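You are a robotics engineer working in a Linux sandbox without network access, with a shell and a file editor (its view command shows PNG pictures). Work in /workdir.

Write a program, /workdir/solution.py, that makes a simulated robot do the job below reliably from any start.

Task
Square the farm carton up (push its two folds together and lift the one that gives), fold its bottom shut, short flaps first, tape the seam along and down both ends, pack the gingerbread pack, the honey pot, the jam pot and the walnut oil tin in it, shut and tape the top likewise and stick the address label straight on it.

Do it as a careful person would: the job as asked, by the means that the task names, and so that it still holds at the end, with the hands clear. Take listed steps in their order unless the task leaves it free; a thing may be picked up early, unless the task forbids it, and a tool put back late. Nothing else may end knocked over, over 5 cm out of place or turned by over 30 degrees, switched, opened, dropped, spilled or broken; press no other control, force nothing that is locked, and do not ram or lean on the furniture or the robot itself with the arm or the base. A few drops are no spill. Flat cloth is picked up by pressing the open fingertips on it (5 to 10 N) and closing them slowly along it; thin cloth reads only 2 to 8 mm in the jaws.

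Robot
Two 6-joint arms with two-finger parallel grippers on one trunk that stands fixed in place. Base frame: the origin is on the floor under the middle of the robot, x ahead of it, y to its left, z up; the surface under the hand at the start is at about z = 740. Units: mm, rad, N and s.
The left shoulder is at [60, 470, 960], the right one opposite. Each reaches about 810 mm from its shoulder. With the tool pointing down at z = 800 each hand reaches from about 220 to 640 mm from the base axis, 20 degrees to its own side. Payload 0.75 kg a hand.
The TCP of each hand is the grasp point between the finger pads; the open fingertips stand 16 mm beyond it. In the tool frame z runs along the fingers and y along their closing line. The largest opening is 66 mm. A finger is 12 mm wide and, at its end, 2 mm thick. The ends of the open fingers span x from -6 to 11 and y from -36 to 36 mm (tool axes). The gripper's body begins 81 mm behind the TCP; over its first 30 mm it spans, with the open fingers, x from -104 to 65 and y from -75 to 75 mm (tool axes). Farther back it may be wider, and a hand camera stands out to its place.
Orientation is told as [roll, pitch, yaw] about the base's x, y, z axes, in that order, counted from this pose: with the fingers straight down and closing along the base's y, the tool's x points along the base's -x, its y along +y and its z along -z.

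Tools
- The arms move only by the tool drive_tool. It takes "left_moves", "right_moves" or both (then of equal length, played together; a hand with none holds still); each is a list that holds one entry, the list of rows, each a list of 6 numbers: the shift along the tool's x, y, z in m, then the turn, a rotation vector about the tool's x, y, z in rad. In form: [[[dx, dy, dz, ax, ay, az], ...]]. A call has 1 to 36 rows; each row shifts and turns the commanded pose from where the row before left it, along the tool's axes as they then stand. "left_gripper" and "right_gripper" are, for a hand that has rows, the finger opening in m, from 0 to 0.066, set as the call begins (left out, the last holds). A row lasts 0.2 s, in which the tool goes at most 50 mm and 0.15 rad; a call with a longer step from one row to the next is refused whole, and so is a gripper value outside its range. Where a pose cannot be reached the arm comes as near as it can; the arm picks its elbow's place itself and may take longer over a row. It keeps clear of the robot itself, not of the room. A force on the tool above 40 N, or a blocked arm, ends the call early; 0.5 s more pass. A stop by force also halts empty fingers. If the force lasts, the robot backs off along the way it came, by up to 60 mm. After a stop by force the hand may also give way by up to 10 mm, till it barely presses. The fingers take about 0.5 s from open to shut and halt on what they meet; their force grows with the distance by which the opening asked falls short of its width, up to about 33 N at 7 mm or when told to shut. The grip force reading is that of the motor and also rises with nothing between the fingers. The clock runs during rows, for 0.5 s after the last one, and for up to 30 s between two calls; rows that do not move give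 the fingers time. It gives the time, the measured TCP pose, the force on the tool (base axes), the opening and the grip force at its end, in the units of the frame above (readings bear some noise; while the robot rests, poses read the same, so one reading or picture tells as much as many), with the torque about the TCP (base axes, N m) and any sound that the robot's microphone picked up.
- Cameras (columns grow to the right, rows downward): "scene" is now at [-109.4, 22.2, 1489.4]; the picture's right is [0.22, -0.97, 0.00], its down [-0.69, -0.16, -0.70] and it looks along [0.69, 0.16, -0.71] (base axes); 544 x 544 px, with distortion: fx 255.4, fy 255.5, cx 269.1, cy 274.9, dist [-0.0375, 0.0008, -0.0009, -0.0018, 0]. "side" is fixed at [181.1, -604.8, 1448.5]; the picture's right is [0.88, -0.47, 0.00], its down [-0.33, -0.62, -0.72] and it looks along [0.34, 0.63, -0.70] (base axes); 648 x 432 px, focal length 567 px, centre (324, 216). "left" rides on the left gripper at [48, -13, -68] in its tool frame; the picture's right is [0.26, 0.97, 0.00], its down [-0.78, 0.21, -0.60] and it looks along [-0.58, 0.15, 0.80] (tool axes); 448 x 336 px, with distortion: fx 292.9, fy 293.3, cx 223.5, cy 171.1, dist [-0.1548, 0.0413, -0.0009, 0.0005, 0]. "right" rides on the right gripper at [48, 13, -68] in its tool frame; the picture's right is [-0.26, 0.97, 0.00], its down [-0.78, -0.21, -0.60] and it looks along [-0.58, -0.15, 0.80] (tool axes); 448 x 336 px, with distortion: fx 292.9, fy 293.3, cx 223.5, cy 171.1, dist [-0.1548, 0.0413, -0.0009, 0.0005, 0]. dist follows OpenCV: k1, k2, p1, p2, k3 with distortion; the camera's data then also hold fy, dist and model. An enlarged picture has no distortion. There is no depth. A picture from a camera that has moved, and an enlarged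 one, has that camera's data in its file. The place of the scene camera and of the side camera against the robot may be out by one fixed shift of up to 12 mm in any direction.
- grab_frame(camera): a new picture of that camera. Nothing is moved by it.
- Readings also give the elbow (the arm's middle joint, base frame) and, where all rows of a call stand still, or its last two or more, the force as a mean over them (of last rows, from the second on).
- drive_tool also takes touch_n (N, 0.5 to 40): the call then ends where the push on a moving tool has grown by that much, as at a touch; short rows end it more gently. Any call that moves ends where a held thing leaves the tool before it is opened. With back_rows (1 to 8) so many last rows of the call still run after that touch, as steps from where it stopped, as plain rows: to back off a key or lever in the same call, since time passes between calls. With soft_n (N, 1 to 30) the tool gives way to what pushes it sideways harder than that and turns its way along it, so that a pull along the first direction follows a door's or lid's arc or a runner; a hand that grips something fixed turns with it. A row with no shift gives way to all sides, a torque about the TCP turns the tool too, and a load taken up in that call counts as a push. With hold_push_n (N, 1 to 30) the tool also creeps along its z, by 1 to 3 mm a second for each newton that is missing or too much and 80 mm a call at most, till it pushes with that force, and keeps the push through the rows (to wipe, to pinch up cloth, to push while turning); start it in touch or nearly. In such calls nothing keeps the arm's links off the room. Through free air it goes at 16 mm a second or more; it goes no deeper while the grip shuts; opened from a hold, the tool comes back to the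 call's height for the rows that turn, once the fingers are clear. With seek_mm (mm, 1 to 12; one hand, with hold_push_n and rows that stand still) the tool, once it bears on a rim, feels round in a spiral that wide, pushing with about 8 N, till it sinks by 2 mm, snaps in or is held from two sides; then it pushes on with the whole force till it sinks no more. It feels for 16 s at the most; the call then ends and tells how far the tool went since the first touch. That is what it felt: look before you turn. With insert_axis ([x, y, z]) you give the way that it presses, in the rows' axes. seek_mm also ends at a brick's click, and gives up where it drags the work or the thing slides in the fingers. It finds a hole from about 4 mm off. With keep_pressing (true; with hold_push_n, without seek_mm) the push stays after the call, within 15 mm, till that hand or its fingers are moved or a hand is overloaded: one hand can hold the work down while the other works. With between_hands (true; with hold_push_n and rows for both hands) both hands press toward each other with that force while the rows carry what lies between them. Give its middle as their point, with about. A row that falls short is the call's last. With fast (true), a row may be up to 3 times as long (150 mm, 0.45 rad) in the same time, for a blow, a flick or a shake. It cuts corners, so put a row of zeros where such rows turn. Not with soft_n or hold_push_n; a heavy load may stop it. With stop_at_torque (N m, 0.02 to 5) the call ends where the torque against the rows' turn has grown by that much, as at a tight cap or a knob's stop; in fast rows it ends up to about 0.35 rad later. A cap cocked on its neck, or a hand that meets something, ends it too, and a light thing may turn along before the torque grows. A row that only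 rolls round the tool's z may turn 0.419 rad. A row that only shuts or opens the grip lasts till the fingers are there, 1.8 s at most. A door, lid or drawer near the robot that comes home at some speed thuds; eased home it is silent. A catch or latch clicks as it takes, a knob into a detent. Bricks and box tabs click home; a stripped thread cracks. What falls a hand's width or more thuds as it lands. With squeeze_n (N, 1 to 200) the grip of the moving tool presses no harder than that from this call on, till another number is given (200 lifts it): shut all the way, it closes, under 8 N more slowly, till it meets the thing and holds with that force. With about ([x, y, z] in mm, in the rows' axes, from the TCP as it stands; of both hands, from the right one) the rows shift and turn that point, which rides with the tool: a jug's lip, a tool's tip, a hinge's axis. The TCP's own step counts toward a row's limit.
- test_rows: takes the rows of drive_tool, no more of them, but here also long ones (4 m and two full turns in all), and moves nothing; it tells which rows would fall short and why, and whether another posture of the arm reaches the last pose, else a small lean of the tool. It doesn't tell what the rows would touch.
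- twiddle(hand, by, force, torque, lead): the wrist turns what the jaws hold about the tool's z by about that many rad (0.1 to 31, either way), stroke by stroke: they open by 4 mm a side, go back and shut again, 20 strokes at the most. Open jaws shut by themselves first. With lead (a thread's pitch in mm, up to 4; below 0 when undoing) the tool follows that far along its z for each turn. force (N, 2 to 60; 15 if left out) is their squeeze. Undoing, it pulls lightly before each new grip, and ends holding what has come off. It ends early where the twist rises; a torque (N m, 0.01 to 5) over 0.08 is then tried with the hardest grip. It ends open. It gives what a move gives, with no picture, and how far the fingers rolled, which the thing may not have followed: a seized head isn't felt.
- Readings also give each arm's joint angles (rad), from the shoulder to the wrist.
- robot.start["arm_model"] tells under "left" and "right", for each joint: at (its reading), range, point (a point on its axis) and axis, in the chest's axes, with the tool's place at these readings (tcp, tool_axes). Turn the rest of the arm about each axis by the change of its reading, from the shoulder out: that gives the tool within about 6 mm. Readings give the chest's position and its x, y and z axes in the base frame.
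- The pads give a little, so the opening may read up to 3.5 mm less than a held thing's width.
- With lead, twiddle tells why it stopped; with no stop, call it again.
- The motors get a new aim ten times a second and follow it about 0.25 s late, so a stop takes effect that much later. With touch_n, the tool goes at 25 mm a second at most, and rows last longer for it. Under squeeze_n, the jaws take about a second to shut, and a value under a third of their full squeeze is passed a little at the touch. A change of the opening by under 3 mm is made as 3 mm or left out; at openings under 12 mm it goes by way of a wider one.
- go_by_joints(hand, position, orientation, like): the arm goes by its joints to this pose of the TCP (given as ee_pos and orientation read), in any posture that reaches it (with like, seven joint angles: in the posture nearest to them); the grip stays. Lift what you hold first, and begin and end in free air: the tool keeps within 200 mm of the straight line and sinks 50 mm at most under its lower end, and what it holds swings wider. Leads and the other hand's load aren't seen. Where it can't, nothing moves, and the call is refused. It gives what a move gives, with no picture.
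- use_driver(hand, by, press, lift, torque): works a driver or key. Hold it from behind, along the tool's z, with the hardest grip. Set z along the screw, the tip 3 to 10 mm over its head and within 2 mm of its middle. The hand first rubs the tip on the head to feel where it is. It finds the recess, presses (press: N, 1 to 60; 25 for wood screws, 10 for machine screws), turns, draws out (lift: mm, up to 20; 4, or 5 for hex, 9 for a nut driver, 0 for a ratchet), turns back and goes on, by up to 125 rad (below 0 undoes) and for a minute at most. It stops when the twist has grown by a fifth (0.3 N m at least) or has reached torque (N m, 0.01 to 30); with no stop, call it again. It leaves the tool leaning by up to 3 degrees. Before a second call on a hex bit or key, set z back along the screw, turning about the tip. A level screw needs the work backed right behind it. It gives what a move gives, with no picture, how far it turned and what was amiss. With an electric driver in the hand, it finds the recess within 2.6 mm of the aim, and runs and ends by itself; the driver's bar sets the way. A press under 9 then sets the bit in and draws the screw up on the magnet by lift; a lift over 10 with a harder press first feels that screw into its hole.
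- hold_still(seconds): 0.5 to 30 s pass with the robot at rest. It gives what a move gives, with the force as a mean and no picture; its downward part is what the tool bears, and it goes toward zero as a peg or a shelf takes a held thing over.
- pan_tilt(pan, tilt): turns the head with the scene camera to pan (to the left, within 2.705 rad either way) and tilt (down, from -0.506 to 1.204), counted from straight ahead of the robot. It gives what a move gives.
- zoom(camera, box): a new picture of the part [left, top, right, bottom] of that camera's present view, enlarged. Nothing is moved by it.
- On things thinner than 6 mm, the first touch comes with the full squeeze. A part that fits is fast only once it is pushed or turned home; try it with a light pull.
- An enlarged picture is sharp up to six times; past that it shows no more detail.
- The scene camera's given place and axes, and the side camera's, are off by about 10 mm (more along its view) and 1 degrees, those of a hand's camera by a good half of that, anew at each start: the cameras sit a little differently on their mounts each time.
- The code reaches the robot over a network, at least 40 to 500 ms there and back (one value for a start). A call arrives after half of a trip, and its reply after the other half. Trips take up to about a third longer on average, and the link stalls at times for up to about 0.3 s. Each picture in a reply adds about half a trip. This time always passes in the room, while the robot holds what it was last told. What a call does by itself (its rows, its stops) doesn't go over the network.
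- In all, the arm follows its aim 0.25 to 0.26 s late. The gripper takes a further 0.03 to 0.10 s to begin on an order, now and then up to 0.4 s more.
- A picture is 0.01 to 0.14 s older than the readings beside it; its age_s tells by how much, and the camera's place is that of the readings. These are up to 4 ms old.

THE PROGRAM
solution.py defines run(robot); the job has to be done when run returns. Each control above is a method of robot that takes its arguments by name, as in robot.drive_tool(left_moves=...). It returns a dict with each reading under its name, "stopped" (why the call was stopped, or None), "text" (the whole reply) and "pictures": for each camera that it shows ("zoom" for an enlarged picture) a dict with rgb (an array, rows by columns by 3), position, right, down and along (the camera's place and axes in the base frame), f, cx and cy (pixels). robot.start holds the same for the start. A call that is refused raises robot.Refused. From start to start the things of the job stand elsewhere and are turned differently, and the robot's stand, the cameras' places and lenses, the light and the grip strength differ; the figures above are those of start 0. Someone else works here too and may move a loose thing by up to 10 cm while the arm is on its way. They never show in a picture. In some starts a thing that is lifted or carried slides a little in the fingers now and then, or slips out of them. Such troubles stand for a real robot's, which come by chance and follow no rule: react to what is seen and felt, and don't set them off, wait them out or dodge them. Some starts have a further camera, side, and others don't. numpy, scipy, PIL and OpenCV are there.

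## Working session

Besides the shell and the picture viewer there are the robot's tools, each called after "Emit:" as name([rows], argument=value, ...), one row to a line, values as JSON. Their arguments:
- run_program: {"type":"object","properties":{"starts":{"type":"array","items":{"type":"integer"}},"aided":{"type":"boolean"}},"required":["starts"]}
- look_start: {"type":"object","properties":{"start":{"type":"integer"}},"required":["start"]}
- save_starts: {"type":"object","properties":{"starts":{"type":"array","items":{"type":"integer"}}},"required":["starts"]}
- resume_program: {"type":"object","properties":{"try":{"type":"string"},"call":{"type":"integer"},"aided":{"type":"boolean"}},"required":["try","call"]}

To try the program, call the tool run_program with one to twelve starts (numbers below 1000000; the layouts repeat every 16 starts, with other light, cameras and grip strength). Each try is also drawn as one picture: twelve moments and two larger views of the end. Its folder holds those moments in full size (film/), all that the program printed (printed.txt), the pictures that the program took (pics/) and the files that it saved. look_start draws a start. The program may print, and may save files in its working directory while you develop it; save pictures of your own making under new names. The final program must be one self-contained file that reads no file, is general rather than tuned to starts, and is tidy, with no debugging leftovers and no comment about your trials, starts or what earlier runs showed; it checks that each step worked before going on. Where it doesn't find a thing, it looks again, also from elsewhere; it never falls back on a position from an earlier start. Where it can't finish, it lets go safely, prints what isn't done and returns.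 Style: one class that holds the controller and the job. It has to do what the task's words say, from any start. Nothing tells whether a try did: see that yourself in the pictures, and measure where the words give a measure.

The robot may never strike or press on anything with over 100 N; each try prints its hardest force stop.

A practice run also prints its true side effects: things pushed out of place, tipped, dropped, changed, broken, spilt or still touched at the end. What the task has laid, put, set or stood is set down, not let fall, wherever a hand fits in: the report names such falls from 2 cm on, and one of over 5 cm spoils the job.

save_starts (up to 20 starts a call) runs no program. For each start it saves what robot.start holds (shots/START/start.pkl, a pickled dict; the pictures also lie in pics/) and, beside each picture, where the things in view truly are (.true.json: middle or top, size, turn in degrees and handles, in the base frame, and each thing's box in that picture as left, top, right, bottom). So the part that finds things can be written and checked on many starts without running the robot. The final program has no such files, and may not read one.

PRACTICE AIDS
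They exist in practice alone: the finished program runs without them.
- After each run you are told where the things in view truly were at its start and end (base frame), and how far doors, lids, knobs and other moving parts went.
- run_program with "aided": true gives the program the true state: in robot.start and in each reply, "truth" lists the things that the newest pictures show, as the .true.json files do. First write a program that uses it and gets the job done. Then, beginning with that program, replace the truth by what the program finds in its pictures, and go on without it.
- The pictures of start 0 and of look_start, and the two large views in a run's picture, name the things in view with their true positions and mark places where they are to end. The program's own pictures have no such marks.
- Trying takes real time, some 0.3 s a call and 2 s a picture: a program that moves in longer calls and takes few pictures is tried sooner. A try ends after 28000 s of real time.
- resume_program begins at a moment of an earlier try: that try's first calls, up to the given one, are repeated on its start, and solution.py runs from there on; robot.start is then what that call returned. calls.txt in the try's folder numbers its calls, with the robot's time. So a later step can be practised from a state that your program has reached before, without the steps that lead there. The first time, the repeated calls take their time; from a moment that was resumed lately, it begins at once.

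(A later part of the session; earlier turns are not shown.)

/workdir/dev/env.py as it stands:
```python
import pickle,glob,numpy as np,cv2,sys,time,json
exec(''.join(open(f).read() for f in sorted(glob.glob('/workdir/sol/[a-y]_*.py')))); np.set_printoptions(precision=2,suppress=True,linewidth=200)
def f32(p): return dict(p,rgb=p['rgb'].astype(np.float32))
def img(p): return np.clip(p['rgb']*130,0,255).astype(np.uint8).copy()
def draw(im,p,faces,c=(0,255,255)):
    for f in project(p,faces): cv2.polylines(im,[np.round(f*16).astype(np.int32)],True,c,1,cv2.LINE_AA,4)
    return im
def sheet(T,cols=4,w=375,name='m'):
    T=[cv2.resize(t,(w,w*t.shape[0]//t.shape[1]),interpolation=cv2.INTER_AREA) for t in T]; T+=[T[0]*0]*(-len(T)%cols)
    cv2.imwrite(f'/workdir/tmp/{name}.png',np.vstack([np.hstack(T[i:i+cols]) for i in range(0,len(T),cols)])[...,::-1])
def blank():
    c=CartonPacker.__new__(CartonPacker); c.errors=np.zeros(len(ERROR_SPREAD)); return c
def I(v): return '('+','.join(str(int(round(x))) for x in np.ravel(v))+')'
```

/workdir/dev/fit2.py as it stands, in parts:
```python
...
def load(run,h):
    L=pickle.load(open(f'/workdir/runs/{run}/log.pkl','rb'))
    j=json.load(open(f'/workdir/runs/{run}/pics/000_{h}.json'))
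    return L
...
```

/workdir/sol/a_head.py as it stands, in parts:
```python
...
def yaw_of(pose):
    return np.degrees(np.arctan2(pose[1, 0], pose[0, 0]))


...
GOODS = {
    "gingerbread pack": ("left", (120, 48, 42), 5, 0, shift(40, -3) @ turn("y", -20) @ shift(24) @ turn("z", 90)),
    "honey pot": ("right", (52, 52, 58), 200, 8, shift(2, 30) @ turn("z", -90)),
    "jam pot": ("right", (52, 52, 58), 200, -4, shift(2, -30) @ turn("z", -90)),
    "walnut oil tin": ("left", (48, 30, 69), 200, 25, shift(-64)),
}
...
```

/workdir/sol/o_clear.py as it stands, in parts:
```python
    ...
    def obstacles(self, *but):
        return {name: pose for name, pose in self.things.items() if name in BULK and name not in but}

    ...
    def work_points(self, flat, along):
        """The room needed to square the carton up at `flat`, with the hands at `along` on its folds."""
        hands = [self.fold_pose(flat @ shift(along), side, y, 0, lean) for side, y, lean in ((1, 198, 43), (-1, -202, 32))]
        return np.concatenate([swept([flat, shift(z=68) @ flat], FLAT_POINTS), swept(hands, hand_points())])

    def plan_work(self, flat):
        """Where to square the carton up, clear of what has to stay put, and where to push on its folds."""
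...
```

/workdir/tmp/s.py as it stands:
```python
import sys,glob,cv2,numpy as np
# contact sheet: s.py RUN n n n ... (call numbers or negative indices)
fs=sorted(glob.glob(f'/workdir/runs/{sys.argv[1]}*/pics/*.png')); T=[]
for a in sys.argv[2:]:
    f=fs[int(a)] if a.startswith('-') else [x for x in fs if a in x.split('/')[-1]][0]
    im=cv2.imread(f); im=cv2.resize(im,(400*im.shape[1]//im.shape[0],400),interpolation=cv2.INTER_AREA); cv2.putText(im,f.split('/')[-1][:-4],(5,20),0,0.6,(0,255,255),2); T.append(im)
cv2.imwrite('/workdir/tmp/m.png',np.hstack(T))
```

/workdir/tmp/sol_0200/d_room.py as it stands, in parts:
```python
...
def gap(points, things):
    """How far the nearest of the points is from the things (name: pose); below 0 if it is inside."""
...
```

Emit:
run_program(starts=[22,26,30,16,20,21], aided=true)

```text
start 22: the program ran to its end; ended at 677 s after 405 calls; force stops 12, the hardest at 52 N; side effects: none; picture: runs/110_start22/film.png
truly, at the start (base frame, mm): farm carton middle [339.0, 80.0, 742.0], turned -99.0 degrees; gingerbread pack middle [251.0, 327.0, 761.0], turned -13.0 degrees; farm carton inside top [290.0, 88.0, 823.0], turned -99.0 degrees; honey pot middle [218.0, -236.0, 769.0], turned 55.0 degrees; jam pot middle [384.0, -225.0, 769.0], turned -70.0 degrees; walnut oil tin middle [313.0, 449.0, 774.0], turned -149.0 degrees; address label middle [383.0, 306.0, 815.0], turned -75.0 degrees; label feeder middle [415.0, 315.0, 777.0], turned -75.0 degrees; farm carton back wall middle [314.0, -78.0, 751.0], turned to 178.0 degrees (shut 90.0, open 0.0); farm carton back bottom flap middle [219.0, -62.0, 751.0], turned to 0.0 degrees (shut 90.0, open 0.0); farm carton left wall middle [344.0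, 110.0, 748.0], turned to 2.0 degrees (shut 90.0, open 0.0); farm carton left bottom flap middle [252.0, 125.0, 748.0], turned to 0.0 degrees (shut 90.0, open 0.0); farm carton back top flap middle [409.0, -93.0, 751.0], turned to 0.0 degrees (shut 90.0, open 0.0); farm carton left top flap middle [435.0, 95.0, 748.0], turned to 0.0 degrees (shut 90.0, open 0.0); farm carton front bottom flap middle [244.0, 95.0, 742.0], turned to 0.0 degrees (shut 90.0, open 0.0); farm carton front top flap middle [434.0, 65.0, 742.0], turned to 0.0 degrees (shut 90.0, open 0.0)
truly, at the end (base frame, mm): farm carton middle [358.0, 20.0, 742.0], turned -95.0 degrees; gingerbread pack middle [251.0, 327.0, 761.0], turned -13.0 degrees; farm carton inside top [309.0, 24.0, 823.0], turned -95.0 degrees; honey pot middle [291.0, -507.0, 769.0], turned 55.0 degrees; jam pot middle [543.0, -281.0, 769.0], turned -70.0 degrees; walnut oil tin middle [313.0, 449.0, 774.0], turned -149.0 degrees; address label middle [361.0, 339.0, 815.0], turned -96.0 degrees; red tape gun middle [396.0, -383.0, 769.0], turned 9.0 degrees; label feeder middle [394.0, 336.0, 777.0], turned -96.0 degrees
truly, parts that move: farm carton back wall turns from 90 (shut) to 0 (open) degrees: 178 at the start, 177.6 to 178 on the way, 178 at the end; farm carton back bottom flap turns from 90 (shut) to 0 (open) degrees: 0 at the start, 0 to 0.4 on the way, 0.3 at the end; farm carton left wall turns from 90 (shut) to 0 (open) degrees: 2 at the start, 2 to 2.4 on the way, 2 at the end; farm carton left bottom flap turns from 90 (shut) to 0 (open) degrees: 0 at the start, 0 to 0.4 on the way, 0.3 at the end; farm carton back top flap turns from 90 (shut) to 0 (open) degrees: 0 at the start, 0 to 0.4 on the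 way, 0.4 at the end; farm carton left top flap turns from 90 (shut) to 0 (open) degrees: 0 at the start, 0 to 0.4 on the way, 0.3 at the end; farm carton front bottom flap turns from 90 (shut) to 0 (open) degrees: 0 at the start, -0.1 to 0.1 on the way, 0 at the end; farm carton front top flap turns from 90 (shut) to 0 (open) degrees: 0 at the start, 0 to 0.1 on the way, 0 at the end
4) 41 (1,0,0,0) 0.964 (-82,4) 
  #133 run/steps/square_up/pry_open/pry_open STOPPED in row 7 (right hand): the force on the tool passed its limit at 44 N (the reading
  back_off 133
   146 s side (282,24,-4) 41 (1,0,0,0) 0.963 (-82,4) 
  #154 run/steps/square_up/pry_open/pry_open STOPPED in row 7 (right hand): the force on the tool passed its limit at 51 N (the reading
  back_off 154
   167 s side (283,28,-4) 41 (1,0,0,0) 0.962 (-82,4) 
  #186 run/steps/square_up/pry_open/pry_open STOPPED in row 7 (right hand): the force on the tool passed its limit at 46 N (the reading
  back_off 186
   199 s side (279,20,-4) 42 (0,0,0,0) 0.964 (-83,5) 
  #207 run/steps/square_up/pry_open/pry_open STOPPED in row 7 (right hand): the force on the tool passed its limit at 46 N (the reading
  back_off 207
   221 s side (288,43,-2) 41 (2,1,0,0) 0.967 (-81,2) 
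  #240 run/steps/square_up/pry_open/pry_open STOPPED in row 7 (right hand): the force on the tool passed its limit at 50 N (the reading
  back_off 240
   253 s side (282,25,-4) 40 (1,0,0,0) 0.964 (-81,5) 
  #261 run/steps/square_up/pry_open/pry_open STOPPED in row 7 (right hand): the force on the tool passed its limit at 52 N (the reading
  back_off 261
   274 s side (282,27,-4) 41 (1,0,0,0) 0.963 (-82,5) 
  #282 run/steps/square_up/pry_open/pry_open STOPPED in row 7 (right hand): the force on the tool passed its limit at 45 N (the reading
  back_off 282
   295 s side (283,29,-4) 41 (2,0,0,0) 0.962 (-83,4) 
  #314 run/steps/square_up/pry_open/pry_open STOPPED in row 7 (right hand): the force on the tool passed its limit at 48 N (the reading
  back_off 314
   327 s side (281,21,-5) 42 (1,0,0,0) 0.961 (-83,6) 
  #335 run/steps/square_up/pry_open/pry_open STOPPED in row 7 (right hand): the force on the tool passed its limit at 50 N (the reading
  back_off 335
   349 s side (290,44,-4) 40 (1,0,0,0) 0.964 (-79,3) 
  #368 run/steps/square_up/pry_open/pry_open STOPPED in row 7 (right hand): the force on the tool passed its limit at 48 N (the reading
  back_off 368
   381 s side (283,25,-5) 41 (0,0,0,0) 0.964 (-80,6) 
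  #389 run/steps/square_up/pry_open/pry_open STOPPED in row 7 (right hand): the force on the tool passed its limit at 46 N (the reading
  back_off 389
   402 s side (283,24,-4) 41 (1,0,0,0) 0.961 (-83,5) 
FAILED squared 214:thud the flat carton doesn't give ['square_up']
#402 l p(330,471,1132) e(0,1,2) r(0,0,0) F(3,0,3) w11.9
#402 r p(331,-471,1130) e(1,-1,0) r(0,0,0) F(2,0,2) w11.9
      ('(358,20,742)', -95.0, 0)

start 26: the program crashed; ended at 151 s after 113 calls; force stops 1, the hardest at 45 N; side effects: none; picture: runs/110_start26/film.png
truly, at the start (base frame, mm): farm carton middle [274.0, -55.0, 742.0], turned -68.0 degrees; gingerbread pack middle [279.0, 168.0, 761.0], turned 160.0 degrees; farm carton inside top [228.0, -74.0, 823.0], turned -68.0 degrees; honey pot middle [214.0, -417.0, 769.0], turned 2.0 degrees; jam pot middle [308.0, -415.0, 769.0], turned -97.0 degrees; walnut oil tin middle [340.0, 261.0, 774.0], turned 65.0 degrees; address label middle [539.0, 67.0, 815.0], turned -81.0 degrees; farm carton left top flap middle [348.0, 8.0, 748.0], turned to 0.0 degrees (shut 90.0, open 0.0); farm carton back wall middle [334.0, -203.0, 751.0], turned to 178.0 degrees (shut 90.0, open 0.0); farm carton left wall middle [262.0, -27.0, 748.0], turned to 2.0 degrees (shut 90.0, open 0.0); farm carton front top flap middle [363.0, -18.0, 742.0], turned to 0.0 degrees (shut 90.0, open 0.0); farm carton back top flap middle [424.0, -166.0, 751.0], turned to 0.0 degrees (shut 90.0, open 0.0); farm carton back bottom flap middle [245.0, -239.0, 751.0], turned to 0.0 degrees (shut 90.0, open 0.0); farm carton left bottom flap middle [177.0, -62.0, 748.0], turned to 0.0 degrees (shut 90.0, open 0.0); farm carton front bottom flap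 middle [185.0, -91.0, 742.0], turned to 0.0 degrees (shut 90.0, open 0.0); label feeder middle [572.0, 72.0, 777.0], turned -81.0 degrees
truly, at the end (base frame, mm): farm carton middle [275.0, -55.0, 742.0], turned -68.0 degrees; gingerbread pack middle [309.0, 353.0, 761.0], turned -180.0 degrees; farm carton inside top [229.0, -74.0, 823.0], turned -68.0 degrees; honey pot middle [214.0, -417.0, 769.0], turned 2.0 degrees; jam pot middle [438.0, -430.0, 769.0], turned -100.0 degrees; walnut oil tin middle [340.0, 261.0, 774.0], turned 65.0 degrees; address label middle [539.0, 67.0, 815.0], turned -81.0 degrees; red tape gun middle [429.0, -585.0, 769.0], turned -10.0 degrees
truly, parts that move: farm carton left top flap turns from 90 (shut) to 0 (open) degrees: 0 at the start, 0 to 0 on the way, 0 at the end; farm carton back wall turns from 90 (shut) to 0 (open) degrees: 178 at the start, 178 to 178 on the way, 178 at the end; farm carton left wall turns from 90 (shut) to 0 (open) degrees: 2 at the start, 2 to 2 on the way, 2 at the end; farm carton front top flap turns from 90 (shut) to 0 (open) degrees: 0 at the start, 0 to 0 on the way, 0 at the end; farm carton back top flap turns from 90 (shut) to 0 (open) degrees: 0 at the start, 0 to 0 on the way, 0 at the end; farm carton back bottom flap turns from 90 (shut) to 0 (open) degrees: 0 at the start, 0 to 0.5 on the way, 0.4 at the end; farm carton left bottom flap turns from 90 (shut) to 0 (open) degrees: 0 at the start, 0 to 0 on the way, 0 at the end; farm carton front bottom flap turns from 90 (shut) to 0 (open) degrees: 0 at the start, 0 to 0 on the way, 0 at the end
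== cal 60   #100 run/steps/square_up/make_room/drag STOPPED in row 6 (right hand): the force on the tool passed its limit at 45 N (the reading
  back_off 100
Traceback (most recent call last):
  File "solution.py", line 1812, in see_carton
    try: return super().see_carton(*o,**k)
                ~~~~~~~~~~~~~~~~~~^^^^^^^^
  File "solution.py", line 831, in see_carton
    evidence = self.evidence(picture, "card", "shaded card", "tape")
  File "solution.py", line 1798, in evidence
    e=super().evidence(p,*colours); s.last=(dict(p,rgb=p['rgb'].astype(np.float16),tint=None),e.astype(np.float16)); return e
  File "solution.py", line 813, in evidence
    pixels = project(self.backdrop, on_level(picture, np.dstack([columns, rows]), TABLE))
  File "solution.py", line 204, in project
    local = (np.asarray(points, float) - picture["pose"][:3, 3]) @ picture["pose"][:3, :3]
                                         ~~~~~~~^^^^^^^^
TypeError: 'NoneType' object is not subscriptable

During handling of the above exception, another exception occurred:

Traceback (most recent call last):
  File "solution.py", line 1855, in run
    d=Dev(robot); d.verbose=0; d.steps()
                               ~~~~~~~^^
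  File "solution.py", line 1846, in steps
    try: S[k]()
         ~~~~^^
  File "solution.py", line 1208, in square_up
    self.see_carton()
    ~~~~~~~~~~~~~~~^^
  File "solution.py", line 1814, in see_carton
    c=s.carton; s.snap('carton',(tuple(want),tuple(c))); t=s.seen.get('farm carton')
                ~~~~~~^^^^^^^^^^^^^^^^^^^^^^^^^^^^^^^^^
  File "solution.py", line 1800, in snap
    p,e=s.last; s.last=None; del p['tint']
        ^^^^^^
AttributeError: 'Dev' object has no attribute 'last'

start 30: the program ran to its end; ended at 556 s after 296 calls; force stops 0; side effects: fp carton back bottom is still touched; fp carton front bottom is still touched; picture: runs/110_start30/film.png
truly, at the start (base frame, mm): farm carton middle [473.0, -89.0, 742.0], turned -88.0 degrees; gingerbread pack middle [352.0, 246.0, 761.0], turned -10.0 degrees; farm carton inside top [424.0, -91.0, 823.0], turned -88.0 degrees; honey pot middle [360.0, -451.0, 769.0], turned -60.0 degrees; jam pot middle [452.0, -417.0, 769.0], turned -36.0 degrees; walnut oil tin middle [383.0, 86.0, 774.0], turned -2.0 degrees; address label middle [634.0, 120.0, 815.0], turned -64.0 degrees; farm carton back bottom flap middle [384.0, -253.0, 751.0], turned to 0.0 degrees (shut 90.0, open 0.0); farm carton back wall middle [480.0, -249.0, 751.0], turned to 178.0 degrees (shut 90.0, open 0.0); farm carton back top flap middle [576.0, -245.0, 751.0], turned to 0.0 degrees (shut 90.0, open 0.0); farm carton front bottom flap middle [377.0, -93.0, 742.0], turned to 0.0 degrees (shut 90.0, open 0.0); farm carton left bottom flap middle [380.0, -63.0, 748.0], turned to 0.0 degrees (shut 90.0, open 0.0); farm carton left wall middle [472.0, -59.0, 748.0], turned to 2.0 degrees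 (shut 90.0, open 0.0); farm carton front top flap middle [570.0, -85.0, 742.0], turned to 0.0 degrees (shut 90.0, open 0.0); farm carton left top flap middle [565.0, -55.0, 748.0], turned to 0.0 degrees (shut 90.0, open 0.0); leaflet middle [753.0, -245.0, 873.0], turned -79.0 degrees
truly, at the end (base frame, mm): farm carton middle [335.0, -143.0, 876.0], turned -11.0 degrees; gingerbread pack middle [349.0, 308.0, 761.0], turned 1.0 degrees; farm carton inside top [351.0, -63.0, 926.0], turned -11.0 degrees; honey pot middle [360.0, -451.0, 769.0], turned -60.0 degrees; jam pot middle [452.0, -417.0, 769.0], turned -36.0 degrees; walnut oil tin middle [351.0, 382.0, 774.0], turned 0.0 degrees; address label middle [634.0, 120.0, 815.0], turned -64.0 degrees; farm carton left bottom flap middle [284.0, -51.0, 929.0], turned to 89.3 degrees (shut 90.0, open 0.0); farm carton left wall middle [244.0, -41.0, 876.0], turned to 88.1 degrees (shut 90.0, open 0.0); farm carton front bottom flap middle [343.0, -104.0, 942.0], turned to 76.5 degrees (shut 90.0, open 0.0); farm carton back bottom flap middle [364.0, -23.0, 940.0], turned to 79.5 degrees (shut 90.0, open 0.0); farm carton back wall middle [372.0, 16.0, 876.0], turned to 91.9 degrees (shut 90.0, open 0.0); farm carton right bottom flap middle [424.0, -77.0, 929.0], turned to 89.4 degrees (shut 90.0, open 0.0); farm carton left top flap middle [244.0, -41.0, 784.0], turned to -0.0 degrees (shut 90.0, open 0.0); farm carton right wall middle [463.0, -86.0, 876.0], turned to 88.1 degrees (shut 90.0, open 0.0); farm carton front top flap middle [335.0, -142.0, 780.0], turned to 2.2 degrees (shut 90.0, open 0.0)
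truly, parts that move: farm carton back bottom flap turns from 90 (shut) to 0 (open) degrees: 0 at the start, -12.3 to 90.3 on the way, 79.5 at the end; farm carton back wall turns from 90 (shut) to 0 (open) degrees: 178 at the start, 49.8 to 178 on the way, 91.9 at the end; farm carton back top flap turns from 90 (shut) to 0 (open) degrees: 0 at the start, -0.9 to 1.3 on the way, -0.1 at the end; farm carton front bottom flap turns from 90 (shut) to 0 (open) degrees: 0 at the start, -9.4 to 90.3 on the way, 76.5 at the end; farm carton left bottom flap turns from 90 (shut) to 0 (open) degrees: 0 at the start, -0.1 to 117.1 on the way, 89.3 at the end; farm carton left wall turns from 90 (shut) to 0 (open) degrees: 2 at the start, 2 to 130.2 on the way, 88.1 at the end; farm carton front top flap turns from 90 (shut) to 0 (open) degrees: 0 at the start, 0 to 3.7 on the way, 2.2 at the end; farm carton left top flap turns from 90 (shut) to 0 (open) degrees: 0 at the start, 0 to 0 on the way, -0 at the end
== cal 60   pry 106 124 (398,1,-1) 7.8 True (16)
== squared 133    160 tom up (361,14,-85) 89 (0,-2,10,3) 0.999 (0,0) 
   172 tom up (376,20,-82) 87 (0,-4,13,2) 0.999 (2,-1) 
== folded 221   #256 run/steps/seal/tape/take_gun/take_gun STOPPED in row 5 (right hand): the held thing left the tool; the commanded pose is now the
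  #279 run/steps/seal/tape/take_gun/take_gun STOPPED in row 5 (right hand): the held thing left the tool; the commanded pose is now the
  #290 run/steps/seal/tape/take_gun/take_gun STOPPED in row 5 (right hand): the held thing left the tool; the commanded pose is now the
FAILED taped the tape gun can't be picked up ['<lambda>', 'seal', 'tape', 'take_gun', 'take_gun']
#293 l p(270,-50,967) e(0,-1,2) r(0,0,0) F(0,-2,3) w56.6
#293 r p(330,-471,1130) e(0,-1,0) r(0,0,0) F(8,-1,4) w50.0
     bb=80 bt=-0 bw=92 fb=77 ft=2 lb=89 lt=-0 lw=88 ('(335,-143,876)', -11.0, 90)

start 16: the program ran to its end; ended at 645 s after 354 calls; force stops 0; side effects: fp carton back bottom is still touched; fp carton front bottom is still touched; fp gun is still touched; picture: runs/110_start16/film.png
truly, at the start (base frame, mm): farm carton middle [375.0, 26.0, 742.0], turned -11.0 degrees; gingerbread pack middle [371.0, 338.0, 761.0], turned 119.0 degrees; farm carton inside top [365.0, -22.0, 823.0], turned -11.0 degrees; honey pot middle [317.0, -243.0, 769.0], turned 121.0 degrees; jam pot middle [632.0, -264.0, 769.0], turned -9.0 degrees; walnut oil tin middle [270.0, 254.0, 774.0], turned -99.0 degrees; address label middle [544.0, 269.0, 815.0], turned -104.0 degrees; farm carton left top flap middle [364.0, 123.0, 748.0], turned to 0.0 degrees (shut 90.0, open 0.0); farm carton front top flap middle [394.0, 121.0, 742.0], turned to 0.0 degrees (shut 90.0, open 0.0); farm carton left wall middle [346.0, 32.0, 748.0], turned to 2.0 degrees (shut 90.0, open 0.0); farm carton back top flap middle [551.0, 89.0, 751.0], turned to 0.0 degrees (shut 90.0, open 0.0); label feeder middle [576.0, 261.0, 777.0], turned -104.0 degrees; farm carton left bottom flap middle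 [327.0, -58.0, 748.0], turned to 0.0 degrees (shut 90.0, open 0.0); farm carton front bottom flap middle [356.0, -68.0, 742.0], turned to 0.0 degrees (shut 90.0, open 0.0); farm carton back wall middle [532.0, -5.0, 751.0], turned to 178.0 degrees (shut 90.0, open 0.0); farm carton back bottom flap middle [513.0, -100.0, 751.0], turned to 0.0 degrees (shut 90.0, open 0.0)
truly, at the end (base frame, mm): farm carton middle [262.0, -37.0, 876.0], turned -43.0 degrees; gingerbread pack middle [371.0, 338.0, 761.0], turned 119.0 degrees; farm carton inside top [318.0, 22.0, 926.0], turned -43.0 degrees; honey pot middle [321.0, -535.0, 769.0], turned 121.0 degrees; jam pot middle [472.0, -556.0, 769.0], turned -12.0 degrees; walnut oil tin middle [270.0, 254.0, 774.0], turned -99.0 degrees; address label middle [544.0, 269.0, 815.0], turned -104.0 degrees; farm carton left bottom flap middle [268.0, 68.0, 928.0], turned to 90.0 degrees (shut 90.0, open 0.0); red tape gun middle [523.0, -427.0, 951.0], turned 7.0 degrees; farm carton front bottom flap middle [290.0, -8.0, 932.0], turned to 89.3 degrees (shut 90.0, open 0.0); farm carton left wall middle [240.0, 97.0, 876.0], turned to 87.6 degrees (shut 90.0, open 0.0); farm carton back bottom flap middle [351.0, 47.0, 932.0], turned to 90.3 degrees (shut 90.0, open 0.0); farm carton back wall middle [379.0, 77.0, 876.0], turned to 92.4 degrees (shut 90.0, open 0.0); farm carton right bottom flap middle [373.0, -28.0, 928.0], turned to 90.0 degrees (shut 90.0, open 0.0); farm carton left top flap middle [241.0, 97.0, 784.0], turned to 1.2 degrees (shut 90.0, open 0.0); farm carton front top flap middle [266.0, -33.0, 780.0], turned to 8.2 degrees (shut 90.0, open 0.0)
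truly, parts that move: farm carton left top flap turns from 90 (shut) to 0 (open) degrees: 0 at the start, 0 to 1.3 on the way, 1.2 at the end; farm carton front top flap turns from 90 (shut) to 0 (open) degrees: 0 at the start, -0.1 to 11.7 on the way, 8.2 at the end; farm carton left wall turns from 90 (shut) to 0 (open) degrees: 2 at the start, 2 to 130.6 on the way, 87.6 at the end; farm carton back top flap turns from 90 (shut) to 0 (open) degrees: 0 at the start, -2.9 to 2.7 on the way, -2.9 at the end; farm carton left bottom flap turns from 90 (shut) to 0 (open) degrees: 0 at the start, 0 to 114.6 on the way, 90 at the end; farm carton front bottom flap turns from 90 (shut) to 0 (open) degrees: 0 at the start, -9.5 to 90.3 on the way, 89.3 at the end; farm carton back wall turns from 90 (shut) to 0 (open) degrees: 178 at the start, 49.4 to 178 on the way, 92.4 at the end; farm carton back bottom flap turns from 90 (shut) to 0 (open) degrees: 0 at the start, -10.6 to 90.3 on the way, 90.3 at the end
== cal 60   still 67 honey pot 0.78 7 False
  still 75 honey pot 0.80 6 True
  #94 square_up/make_room/move_aside/pick/pick STOPPED in row 5 (right hand): the held thing left the tool; the commanded pose is now the
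  pry 147 166 (399,-14,-1) 7.8 True (10)
== squared 175    214 tom up (367,-3,-89) 86 (3,-3,60,14) 0.995 (5,-5) 
  #241 ld_bottom/change_carton/lock_short_flaps STOPPED in row 10 (left hand): the arm was blocked; the commanded pose is now the measured
  back_off 241
== folded 258   #281 run/steps/seal/tape/take_gun/take_gun STOPPED in row 4 (right hand): the held thing left the tool; the commanded pose is now the
  #292 run/steps/seal/tape/take_gun/take_gun STOPPED in row 4 (right hand): the held thing left the tool; the commanded pose is now the
 gun (-188,33,-10) (0,4,-2)    330 tom up (325,16,-36) 89 (53,16,85,85) 0.992 (5,-3) 
FAILED taped 310:r 311:r 318:snap the right hand can't reach [ 248. -243. 1099.] ['<lambda>', 'seal', 'tape', 'roll', 'move', 'move', 'plan_rows']
#351 l p(254,63,950) e(0,-4,12) r(-2,-1,-1) F(-1,1,17) w55.8
#351 r p(484,-447,961) e(-1,0,1) r(0,0,0) F(2,0,-10) w21.7
     bb=90 bw=92 fb=89 ft=8 lb=90 lt=1 lw=88 rb=90 ('(262,-37,876)', -43.0, 90)

start 20: the program ran to its end; ended at 650 s after 370 calls; force stops 1, the hardest at 42 N; side effects: fp carton back bottom is still touched; fp carton front bottom is still touched; fp gun is still touched; picture: runs/110_start20/film.png
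truly, at the start (base frame, mm): gingerbread pack middle [310.0, 414.0, 761.0], turned 126.0 degrees; farm carton inside top [306.0, 114.0, 823.0], turned -107.0 degrees; honey pot middle [361.0, -263.0, 769.0], turned 77.0 degrees; jam pot middle [252.0, -281.0, 769.0], turned -79.0 degrees; walnut oil tin middle [342.0, 295.0, 774.0], turned 13.0 degrees; address label middle [538.0, 185.0, 815.0], turned -72.0 degrees; farm carton back wall middle [305.0, -53.0, 751.0], turned to 178.0 degrees (shut 90.0, open 0.0); farm carton back top flap middle [397.0, -82.0, 751.0], turned to 0.0 degrees (shut 90.0, open 0.0); farm carton back bottom flap middle [213.0, -24.0, 751.0], turned to 0.0 degrees (shut 90.0, open 0.0); farm carton front top flap middle [445.0, 71.0, 742.0], turned to 0.0 degrees (shut 90.0, open 0.0); farm carton left wall middle [362.0, 128.0, 748.0], turned to 2.0 degrees (shut 90.0, open 0.0); farm carton left top flap middle [450.0, 100.0, 748.0], turned to 0.0 degrees (shut 90.0, open 0.0); farm carton front bottom flap middle [261.0, 128.0, 742.0], turned to 0.0 degrees (shut 90.0, open 0.0); farm carton left bottom flap middle [274.0, 156.0, 748.0], turned to 0.0 degrees (shut 90.0, open 0.0); label feeder middle [570.0, 195.0, 777.0], turned -72.0 degrees; leaflet middle [712.0, -124.0, 873.0], turned -97.0 degrees
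truly, at the end (base frame, mm): farm carton middle [293.0, -124.0, 876.0], turned -35.0 degrees; gingerbread pack middle [310.0, 414.0, 761.0], turned 126.0 degrees; farm carton inside top [340.0, -57.0, 926.0], turned -35.0 degrees; honey pot middle [281.0, -567.0, 769.0], turned 81.0 degrees; jam pot middle [419.0, -572.0, 769.0], turned -77.0 degrees; walnut oil tin middle [342.0, 295.0, 774.0], turned 13.0 degrees; address label middle [538.0, 185.0, 815.0], turned -72.0 degrees; farm carton left bottom flap middle [283.0, -18.0, 928.0], turned to 90.0 degrees (shut 90.0, open 0.0); red tape gun middle [435.0, -492.0, 930.0], turned 2.0 degrees; farm carton left wall middle [251.0, 6.0, 876.0], turned to 88.1 degrees (shut 90.0, open 0.0); farm carton front bottom flap middle [317.0, -90.0, 932.0], turned to 90.0 degrees (shut 90.0, open 0.0); farm carton back bottom flap middle [368.0, -26.0, 932.0], turned to 90.3 degrees (shut 90.0, open 0.0); farm carton right bottom flap middle [401.0, -98.0, 928.0], turned to 90.0 degrees (shut 90.0, open 0.0); farm carton left top flap middle [251.0, 6.0, 784.0], turned to 0.0 degrees (shut 90.0, open 0.0); farm carton front top flap middle [295.0, -121.0, 780.0], turned to 3.8 degrees (shut 90.0, open 0.0); farm carton right wall middle [434.0, -122.0, 876.0], turned to 88.1 degrees (shut 90.0, open 0.0)
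truly, parts that move: farm carton back wall turns from 90 (shut) to 0 (open) degrees: 178 at the start, 48.7 to 178 on the way, 91.9 at the end; farm carton back top flap turns from 90 (shut) to 0 (open) degrees: 0 at the start, 0 to 3.5 on the way, 0.1 at the end; farm carton back bottom flap turns from 90 (shut) to 0 (open) degrees: 0 at the start, -10.9 to 90.3 on the way, 90.3 at the end; farm carton front top flap turns from 90 (shut) to 0 (open) degrees: 0 at the start, -1.1 to 3.8 on the way, 3.8 at the end; farm carton left wall turns from 90 (shut) to 0 (open) degrees: 2 at the start, 2 to 131.3 on the way, 88.1 at the end; farm carton left top flap turns from 90 (shut) to 0 (open) degrees: 0 at the start, 0 to 0 on the way, 0 at the end; farm carton front bottom flap turns from 90 (shut) to 0 (open) degrees: 0 at the start, -9.3 to 90.3 on the way, 90 at the end; farm carton left bottom flap turns from 90 (shut) to 0 (open) degrees: 0 at the start, 0 to 116 on the way, 90 at the end
== cal 60   pry 106 128 (354,-11,0) 7.8 False (6)
  pry 152 174 (356,-11,0) 7 False (6)
  pry 187 204 (354,-13,1) 8.6 True (12)
== squared 213 == folded 277  gun (-162,33,18) (0,-4,-14)     wall NOT taken  #328 run/steps/seal/tape/lay_tape STOPPED in row 9 (left hand): the held thing left the tool; the commanded pose is now the 
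  back_off 328
  #334 teps/seal/back_off/back_off/put_gun_back STOPPED in row 16 (right hand): the force on the tool passed its limit at 42 N (the readin
   345 tom up (351,-55,-34) 89 (54,49,85,85) 0.995 (4,-3) 
FAILED taped 303:thud 317:r 326:snap 327:r the right hand can't reach [ 253. -297. 1130.] ['<lambda>', 'seal', 'tape', 'roll', 'move', 'move', 'plan_rows']
#367 l p(279,-10,953) e(1,-3,15) r(-2,-1,-1) F(-1,3,15) w56.3
#367 r p(408,-511,960) e(0,2,0) r(0,0,0) F(0,0,-10) w21.7
     bb=90 bt=0 bw=92 fb=90 ft=4 lb=90 lt=0 lw=88 ('(293,-124,876)', -35.0, 90)

start 21: the program ran to its end; ended at 969 s after 497 calls; force stops 0; side effects: none; picture: runs/110_start21/film.png
truly, at the start (base frame, mm): gingerbread pack middle [317.0, 349.0, 761.0], turned 128.0 degrees; farm carton inside top [385.0, -45.0, 823.0], turned -94.0 degrees; honey pot middle [341.0, -358.0, 769.0], turned 92.0 degrees; jam pot middle [491.0, -347.0, 769.0], turned -120.0 degrees; walnut oil tin middle [268.0, 179.0, 774.0], turned 74.0 degrees; address label middle [469.0, 261.0, 815.0], turned -82.0 degrees; farm carton back bottom flap middle [328.0, -201.0, 751.0], turned to 0.0 degrees (shut 90.0, open 0.0); farm carton left bottom flap middle [344.0, -12.0, 748.0], turned to 0.0 degrees (shut 90.0, open 0.0); farm carton right bottom flap middle [330.0, -232.0, 745.0], turned to -0.0 degrees (shut 90.0, open 0.0); farm carton back wall middle [424.0, -207.0, 751.0], turned to 178.0 degrees (shut 90.0, open 0.0); farm carton front bottom flap middle [338.0, -42.0, 742.0], turned to 0.0 degrees (shut 90.0, open 0.0); farm carton right wall middle [423.0, -238.0, 745.0], turned to 2.0 degrees (shut 90.0, open 0.0); farm carton left wall middle [436.0, -18.0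, 748.0], turned to 2.0 degrees (shut 90.0, open 0.0); farm carton back top flap middle [521.0, -213.0, 751.0], turned to 0.0 degrees (shut 90.0, open 0.0); label feeder middle [502.0, 266.0, 777.0], turned -82.0 degrees; farm carton front top flap middle [531.0, -54.0, 742.0], turned to 0.0 degrees (shut 90.0, open 0.0)
truly, at the end (base frame, mm): farm carton middle [341.0, -81.0, 797.0], turned 172.0 degrees; gingerbread pack middle [412.0, -10.0, 768.0], turned 82.0 degrees; farm carton inside top [352.0, 0.0, 748.0], turned 172.0 degrees; honey pot middle [355.0, 29.0, 772.0], turned 100.0 degrees; jam pot middle [347.0, -30.0, 772.0], turned -112.0 degrees; walnut oil tin middle [283.0, 9.0, 782.0], turned 172.0 degrees; address label middle [358.0, 33.0, 855.0], turned -101.0 degrees; red tape gun middle [412.0, -521.0, 769.0], turned 6.0 degrees; label feeder middle [502.0, 266.0, 777.0], turned -82.0 degrees
truly, parts that move: farm carton back bottom flap turns from 90 (shut) to 0 (open) degrees: 0 at the start, -10.2 to 90.3 on the way, 90 at the end; farm carton left bottom flap turns from 90 (shut) to 0 (open) degrees: 0 at the start, 0 to 115.3 on the way, 89.7 at the end; farm carton right bottom flap turns from 90 (shut) to 0 (open) degrees: -0 at the start, -0 to 117.3 on the way, 89.7 at the end; farm carton back wall turns from 90 (shut) to 0 (open) degrees: 178 at the start, 49.4 to 178 on the way, 91.8 at the end; farm carton front bottom flap turns from 90 (shut) to 0 (open) degrees: 0 at the start, -9.4 to 90.3 on the way, 90 at the end; farm carton right wall turns from 90 (shut) to 0 (open) degrees: 2 at the start, 2 to 130.6 on the way, 88.2 at the end; farm carton left wall turns from 90 (shut) to 0 (open) degrees: 2 at the start, 2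 to 130.6 on the way, 88.2 at the end; farm carton back top flap turns from 90 (shut) to 0 (open) degrees: 0 at the start, -96.6 to 90.3 on the way, 90.3 at the end
== cal 60   pry 106 125 (402,-27,-5) 7.8 True (9)
== squared 134 == folded 198  gun (-188,33,-11) (0,4,0)     tape NOT all there 250
 gun (-186,33,1) (0,-3,0) == taped 297 229:r 230:rr 231:rr 236:r 237:rr 238:r 239:snap 276:r 277:rr 278:rr 283:r 284:rr 285:rr 286:snap
== over 322 == packed 398  gun (-189,33,-11) (0,4,-1) == taped2 457 436:r 437:rr 438:rr 439:r 440:r 443:r 444:rrr 445:r 446:snap == label 495
      ('(341,-81,797)', 172.0, 90)
```

```bash
cd /workdir; head -c 900 runs/110_start22/printed.txt; cat tmp/f.py; python3 tmp/f.py 110_start22 pry_open drag | head -24; python3 tmp/f.py 110_start26 drag | tail -6; ls runs/110_start22/pics | sed -n 40,70p | grep png | tr '\n' ' '
```

```text
== cal 60   #112 run/steps/square_up/pry_open/pry_open STOPPED in row 7 (right hand): the force on the tool passed its limit at 50 N (the reading
  back_off 112
   125 s side (280,22,-4) 41 (1,0,0,0) 0.964 (-82,4) 
  #133 run/steps/square_up/pry_open/pry_open STOPPED in row 7 (right hand): the force on the tool passed its limit at 44 N (the reading
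  back_off 133
   146 s side (282,24,-4) 41 (1,0,0,0) 0.963 (-82,4) 
  #154 run/steps/square_up/pry_open/pry_open STOPPED in row 7 (right hand): the force on the tool passed its limit at 51 N (the reading
  back_off 154
   167 s side (283,28,-4) 41 (1,0,0,0) 0.962 (-82,4) 
  #186 run/steps/square_up/pry_open/pry_open STOPPED in row 7 (right hand): the force on the tool passed its limit at 46 N (the reading
  back_off 186
   199 s side (279,20,-4) 42 (0,0,0,0) 0.964 (-83,5) 
  #207 run/steps/square_up/pry_open/pry_open STOPPED in row 7 (right hexec(open('/workdir/dev/env.py').read())
for fn in sorted(glob.glob(f'/workdir/runs/{sys.argv[1]}*/forces.pkl')):
    f=open(fn,'rb'); print(fn.split('/')[-2]); last=None
    while True:
        try: n,who,h,qm,q,hd,load,F,M,p,a=pickle.load(f)
        except EOFError: break
        if who in sys.argv[2:]: print(('\n' if n!=last else '')+f" {n} {h[0]} tip{I(apply(p,(0,0,16)))} e{I(apply(p,(0,0,16))-apply(a,(0,0,16)))} F{I(F)}",end=''); last=n
    print()
110_start22

 97 l tip(257,166,773) e(-3,3,2) F(1,-3,4) 97 r tip(314,-147,770) e(-3,1,-1) F(2,2,5)
 100 l tip(258,166,751) e(-2,3,6) F(-7,16,28) 100 r tip(315,-147,755) e(-1,1,10) F(-7,-14,31)
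 101 l tip(266,93,751) e(1,1,6) F(-6,18,19) 101 r tip(344,-214,755) e(5,2,10) F(6,3,3)
 102 l tip(262,92,895) e(-3,0,0) F(-1,2,-7) 102 r tip(342,-217,895) e(3,-1,0) F(1,0,-6)
 109 l tip(329,131,761) e(-1,-1,-1) F(-5,5,5) 109 r tip(299,-267,761) e(-3,-3,-1) F(-3,-2,5)
 130 l tip(328,134,762) e(-3,-1,0) F(-5,5,5) 130 r tip(303,-263,761) e(-3,-2,-1) F(-4,-4,4)
 151 l tip(331,137,762) e(-2,-1,0) F(-6,3,6) 151 r tip(305,-260,758) e(-3,-1,-4) F(-4,-3,4)
 171 l tip(270,99,771) e(-1,0,0) F(0,-3,5) 171 r tip(352,-206,771) e(-3,0,0) F(2,0,4)
 174 l tip(269,99,752) e(-1,0,7) F(-5,11,24) 174 r tip(353,-206,754) e(-2,0,9) F(-9,-13,34)
 175 l tip(271,93,752) e(5,0,7) F(-4,18,19) 175 r tip(348,-213,756) e(9,3,11) F(9,0,7)
 176 l tip(263,91,894) e(-2,-1,-1) F(-1,0,-6) 176 r tip(338,-214,896) e(-1,1,1) F(1,0,-6)
 183 l tip(329,134,761) e(-3,0,-1) F(-6,5,4) 183 r tip(299,-265,762) e(-4,-3,0) F(-6,-2,5)
 204 l tip(330,132,761) e(-1,-1,-1) F(-5,5,5) 204 r tip(305,-264,761) e(-2,-1,-1) F(-4,-3,5)
 225 l tip(273,114,771) e(-1,-1,0) F(2,-3,3) 225 r tip(362,-188,771) e(0,1,0) F(1,0,4)
 228 l tip(273,112,752) e(0,-2,7) F(-5,11,25) 228 r tip(362,-189,755) e(1,0,10) F(-7,-12,32)
 229 l tip(269,93,751) e(4,0,6) F(-2,12,13) 229 r tip(347,-212,755) e(8,4,10) F(9,6,4)
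 230 l tip(264,93,895) e(-1,1,0) F(-1,0,-6) 230 r tip(341,-215,897) e(2,0,2) F(0,0,-5)
 237 l tip(326,134,761) e(-3,-1,-1) F(-5,5,5) 237 r tip(304,-262,763) e(-1,-1,1) F(1,-2,4)
 258 l tip(330,136,762) e(-3,-2,0) F(-6,5,4) 258 r tip(307,-259,764) e(1,-1,2) F(0,-1,3)
 279 l tip(334,139,764) e(0,-1,2) F(-2,2,3) 279 r tip(305,-257,761) e(-3,-2,-1) F(-4,-3,4)
 299 l tip(271,102,771) e(-1,1,0) F(2,-3,3) 299 r tip(352,-204,772) e(-1,1,1) F(2,0,4)
 302 l tip(271,99,751) e(-1,-1,6) F(-4,8,22) 302 r tip(355,-204,755) e(1,1,10) F(-6,-11,28)
110_start26

 97 l tip(259,19,769) e(-3,-1,-2) F(1,-2,3) 97 r tip(261,-305,771) e(-3,0,0) F(2,0,4)
042_zoom.png 045_zoom.png 047_zoom.png 050_zoom.png 052_zoom.png 054_zoom.png 057_zoom.png 062_zoom.png 063_zoom.png 064_zoom.png 065_zoom.png 066_zoom.png 067_zoom.png 068_zoom.png 070_zoom.png 071_zoom.png 
```

```bash
cd /workdir; cat dev/env.py; ls runs/110_start22/pics/*.png | sed -n 38,48p | xargs -n1 basename | tr '\n' ' '; python3 - <<'E'
exec(open('/workdir/dev/env.py').read())
L=pickle.load(open('/workdir/dev/lay.pkl','rb'))
for n in range(16): print(n,*[f"{k[:4]}({p[0,3]:.0f},{p[1,3]:.0f},{yaw_of(p):.0f})" for k,p in L[n].items() if k in('tape gun','label','poster')])
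E
python3 tmp/s.py 110_start22 110_ 125_
```

```text
import pickle,glob,numpy as np,cv2,sys,time,json
exec(''.join(open(f).read() for f in sorted(glob.glob('/workdir/sol/[a-y]_*.py')))); np.set_printoptions(precision=2,suppress=True,linewidth=200)
def f32(p): return dict(p,rgb=p['rgb'].astype(np.float32))
def img(p): return np.clip(p['rgb']*130,0,255).astype(np.uint8).copy()
def draw(im,p,faces,c=(0,255,255)):
    for f in project(p,faces): cv2.polylines(im,[np.round(f*16).astype(np.int32)],True,c,1,cv2.LINE_AA,4)
    return im
def sheet(T,cols=4,w=375,name='m'):
    T=[cv2.resize(t,(w,w*t.shape[0]//t.shape[1]),interpolation=cv2.INTER_AREA) for t in T]; T+=[T[0]*0]*(-len(T)%cols)
    cv2.imwrite(f'/workdir/tmp/{name}.png',np.vstack([np.hstack(T[i:i+cols]) for i in range(0,len(T),cols)])[...,::-1])
def blank():
    c=CartonPacker.__new__(CartonPacker); c.errors=np.zeros(len(ERROR_SPREAD)); return c
def I(v): return '('+','.join(str(int(round(x))) for x in np.ravel(v))+')'
074_zoom.png 075_zoom.png 079_zoom.png 080_zoom.png 093_zoom.png 094_zoom.png 095_zoom.png 099_zoom.png 100_zoom.png 113_zoom.png 114_zoom.png 0 tape(455,-436,4) labe(545,270,-12) post(721,45,-2)
1 tape(478,-558,6) labe(548,150,0) post(760,-171,3)
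2 tape(498,-454,2) labe(556,194,-0) post(684,27,4)
3 tape(349,-500,-1) labe(483,211,27) post(642,-123,-6)
4 tape(414,-443,4) labe(533,188,24) post(640,0,0)
5 tape(398,-516,10) labe(473,260,9) post(651,-160,8)
6 tape(398,-383,10) labe(384,306,14) post(540,17,6)
7 tape(426,-564,6) labe(470,191,-4) post(724,-112,-3)
8 tape(466,-510,6) labe(547,197,6) post(766,-132,3)
9 tape(466,-489,-9) labe(448,257,15) post(615,79,-7)
10 tape(430,-586,-8) labe(539,67,9) post(593,-219,-14)
11 tape(344,-482,-8) labe(538,275,-32) post(568,-187,0)
12 tape(422,-518,5) labe(514,202,3) post(743,-119,1)
13 tape(452,-415,5) labe(521,265,16) post(587,-122,15)
14 tape(529,-605,-4) labe(639,120,25) post(673,-263,10)
15 tape(462,-470,-4) labe(475,213,1) post(540,-124,8)Traceback (most recent call last):
  File "/workdir/tmp/s.py", line 5, in <module>
    f=fs[int(a)] if a.startswith('-') else [x for x in fs if a in x.split('/')[-1]][0]
                                           ~~~~~~~~~~~~~~~~~~~~~~~~~~~~~~~~~~~~~~~~^^^
IndexError: list index out of range
```

View /workdir/runs/110_start22/film.png

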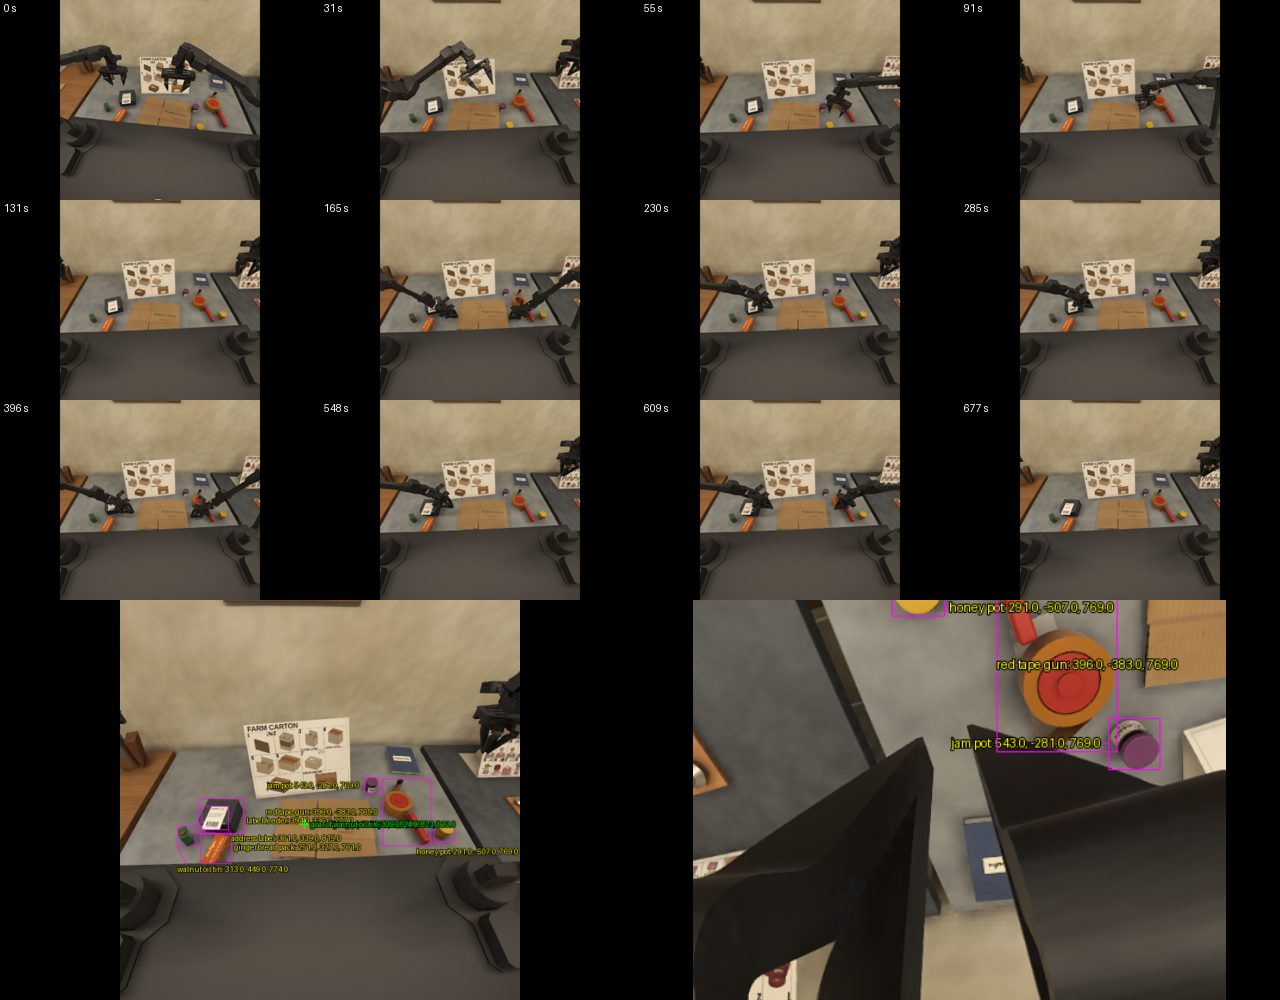

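```bash
cd /workdir; python3 - <<'E'
exec(open('/workdir/dev/env.py').read())
for run in ('110_start22','110_start26'):
    st=pickle.loads(pickle.load(open(f'runs/{run}/marks.pkl','rb'))['cal'][1]); c=blank(); c.__dict__.update(st)
    print(run,'off',st['off'],{k:I([*p[:2,3],yaw_of(p)]) for k,p in c.things.items()}); print(c.errors)
    goal,along=c.plan_work(c.things['flat carton']); print(I([*goal[:2,3],yaw_of(goal)]),along,{k:round(gap(c.work_points(goal,along),{k:p})) for k,p in c.obstacles(*GOODS).items()})
E
sed -n 109,113p runs/110_start22/calls.txt | cut -c1-150;  python3 tmp/s.py 110_start22 113_ 114_
```

```text
110_start22 off [ 7.58 -0.19] {'platform': '(0,0,0)', 'gingerbread pack': '(258,327,168)', 'walnut oil tin': '(320,449,32)', 'honey pot': '(226,-236,0)', 'jam pot': '(393,-225,0)', 'tape gun': '(407,-383,9)', 'label': '(391,308,15)', 'poster': '(550,17,7)', 'flat carton': '(337,0,-8)'}
[ -0.39  -0.95   0.02   1.04  -0.83   1.89   0.8    0.89   0.2    0.1    0.39  -0.48  -0.33  -0.16   1.7   -1.8   -1.34  -2.06  -1.51  -0.11  -0.25  -0.21  11.9    4.96 -37.24  -0.92  -1.85   0.04]
(352,-66,-5) -40 {'platform': 20, 'tape gun': 14, 'label': 12, 'poster': 30}
110_start26 off [-7.87  0.81] {'platform': '(0,0,0)', 'gingerbread pack': '(271,168,161)', 'walnut oil tin': '(331,261,65)', 'honey pot': '(207,-415,0)', 'jam pot': '(300,-414,0)', 'tape gun': '(421,-583,-9)', 'label': '(531,68,9)', 'poster': '(583,-218,-14)', 'flat carton': '(297,-128,23)'}
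[  0.17  -0.03  -0.08  -0.92   3.11  -0.12   2.97  -0.26   0.01   0.4    0.02   0.34   0.05  -0.12  -0.68   1.31   3.43  -2.34  -0.01   0.05  -0.17   0.01  -3.61   2.28 -15.6   -0.53   0.13  -0.28]
(360,-178,0) -10 {'platform': 44, 'tape gun': 42, 'label': 13, 'poster': 45}
109 158.2 s drive_tool
110 158.5 s zoom
111 159.0 s zoom
112 161.4 s drive_tool
113 163.0 s drive_tool
```

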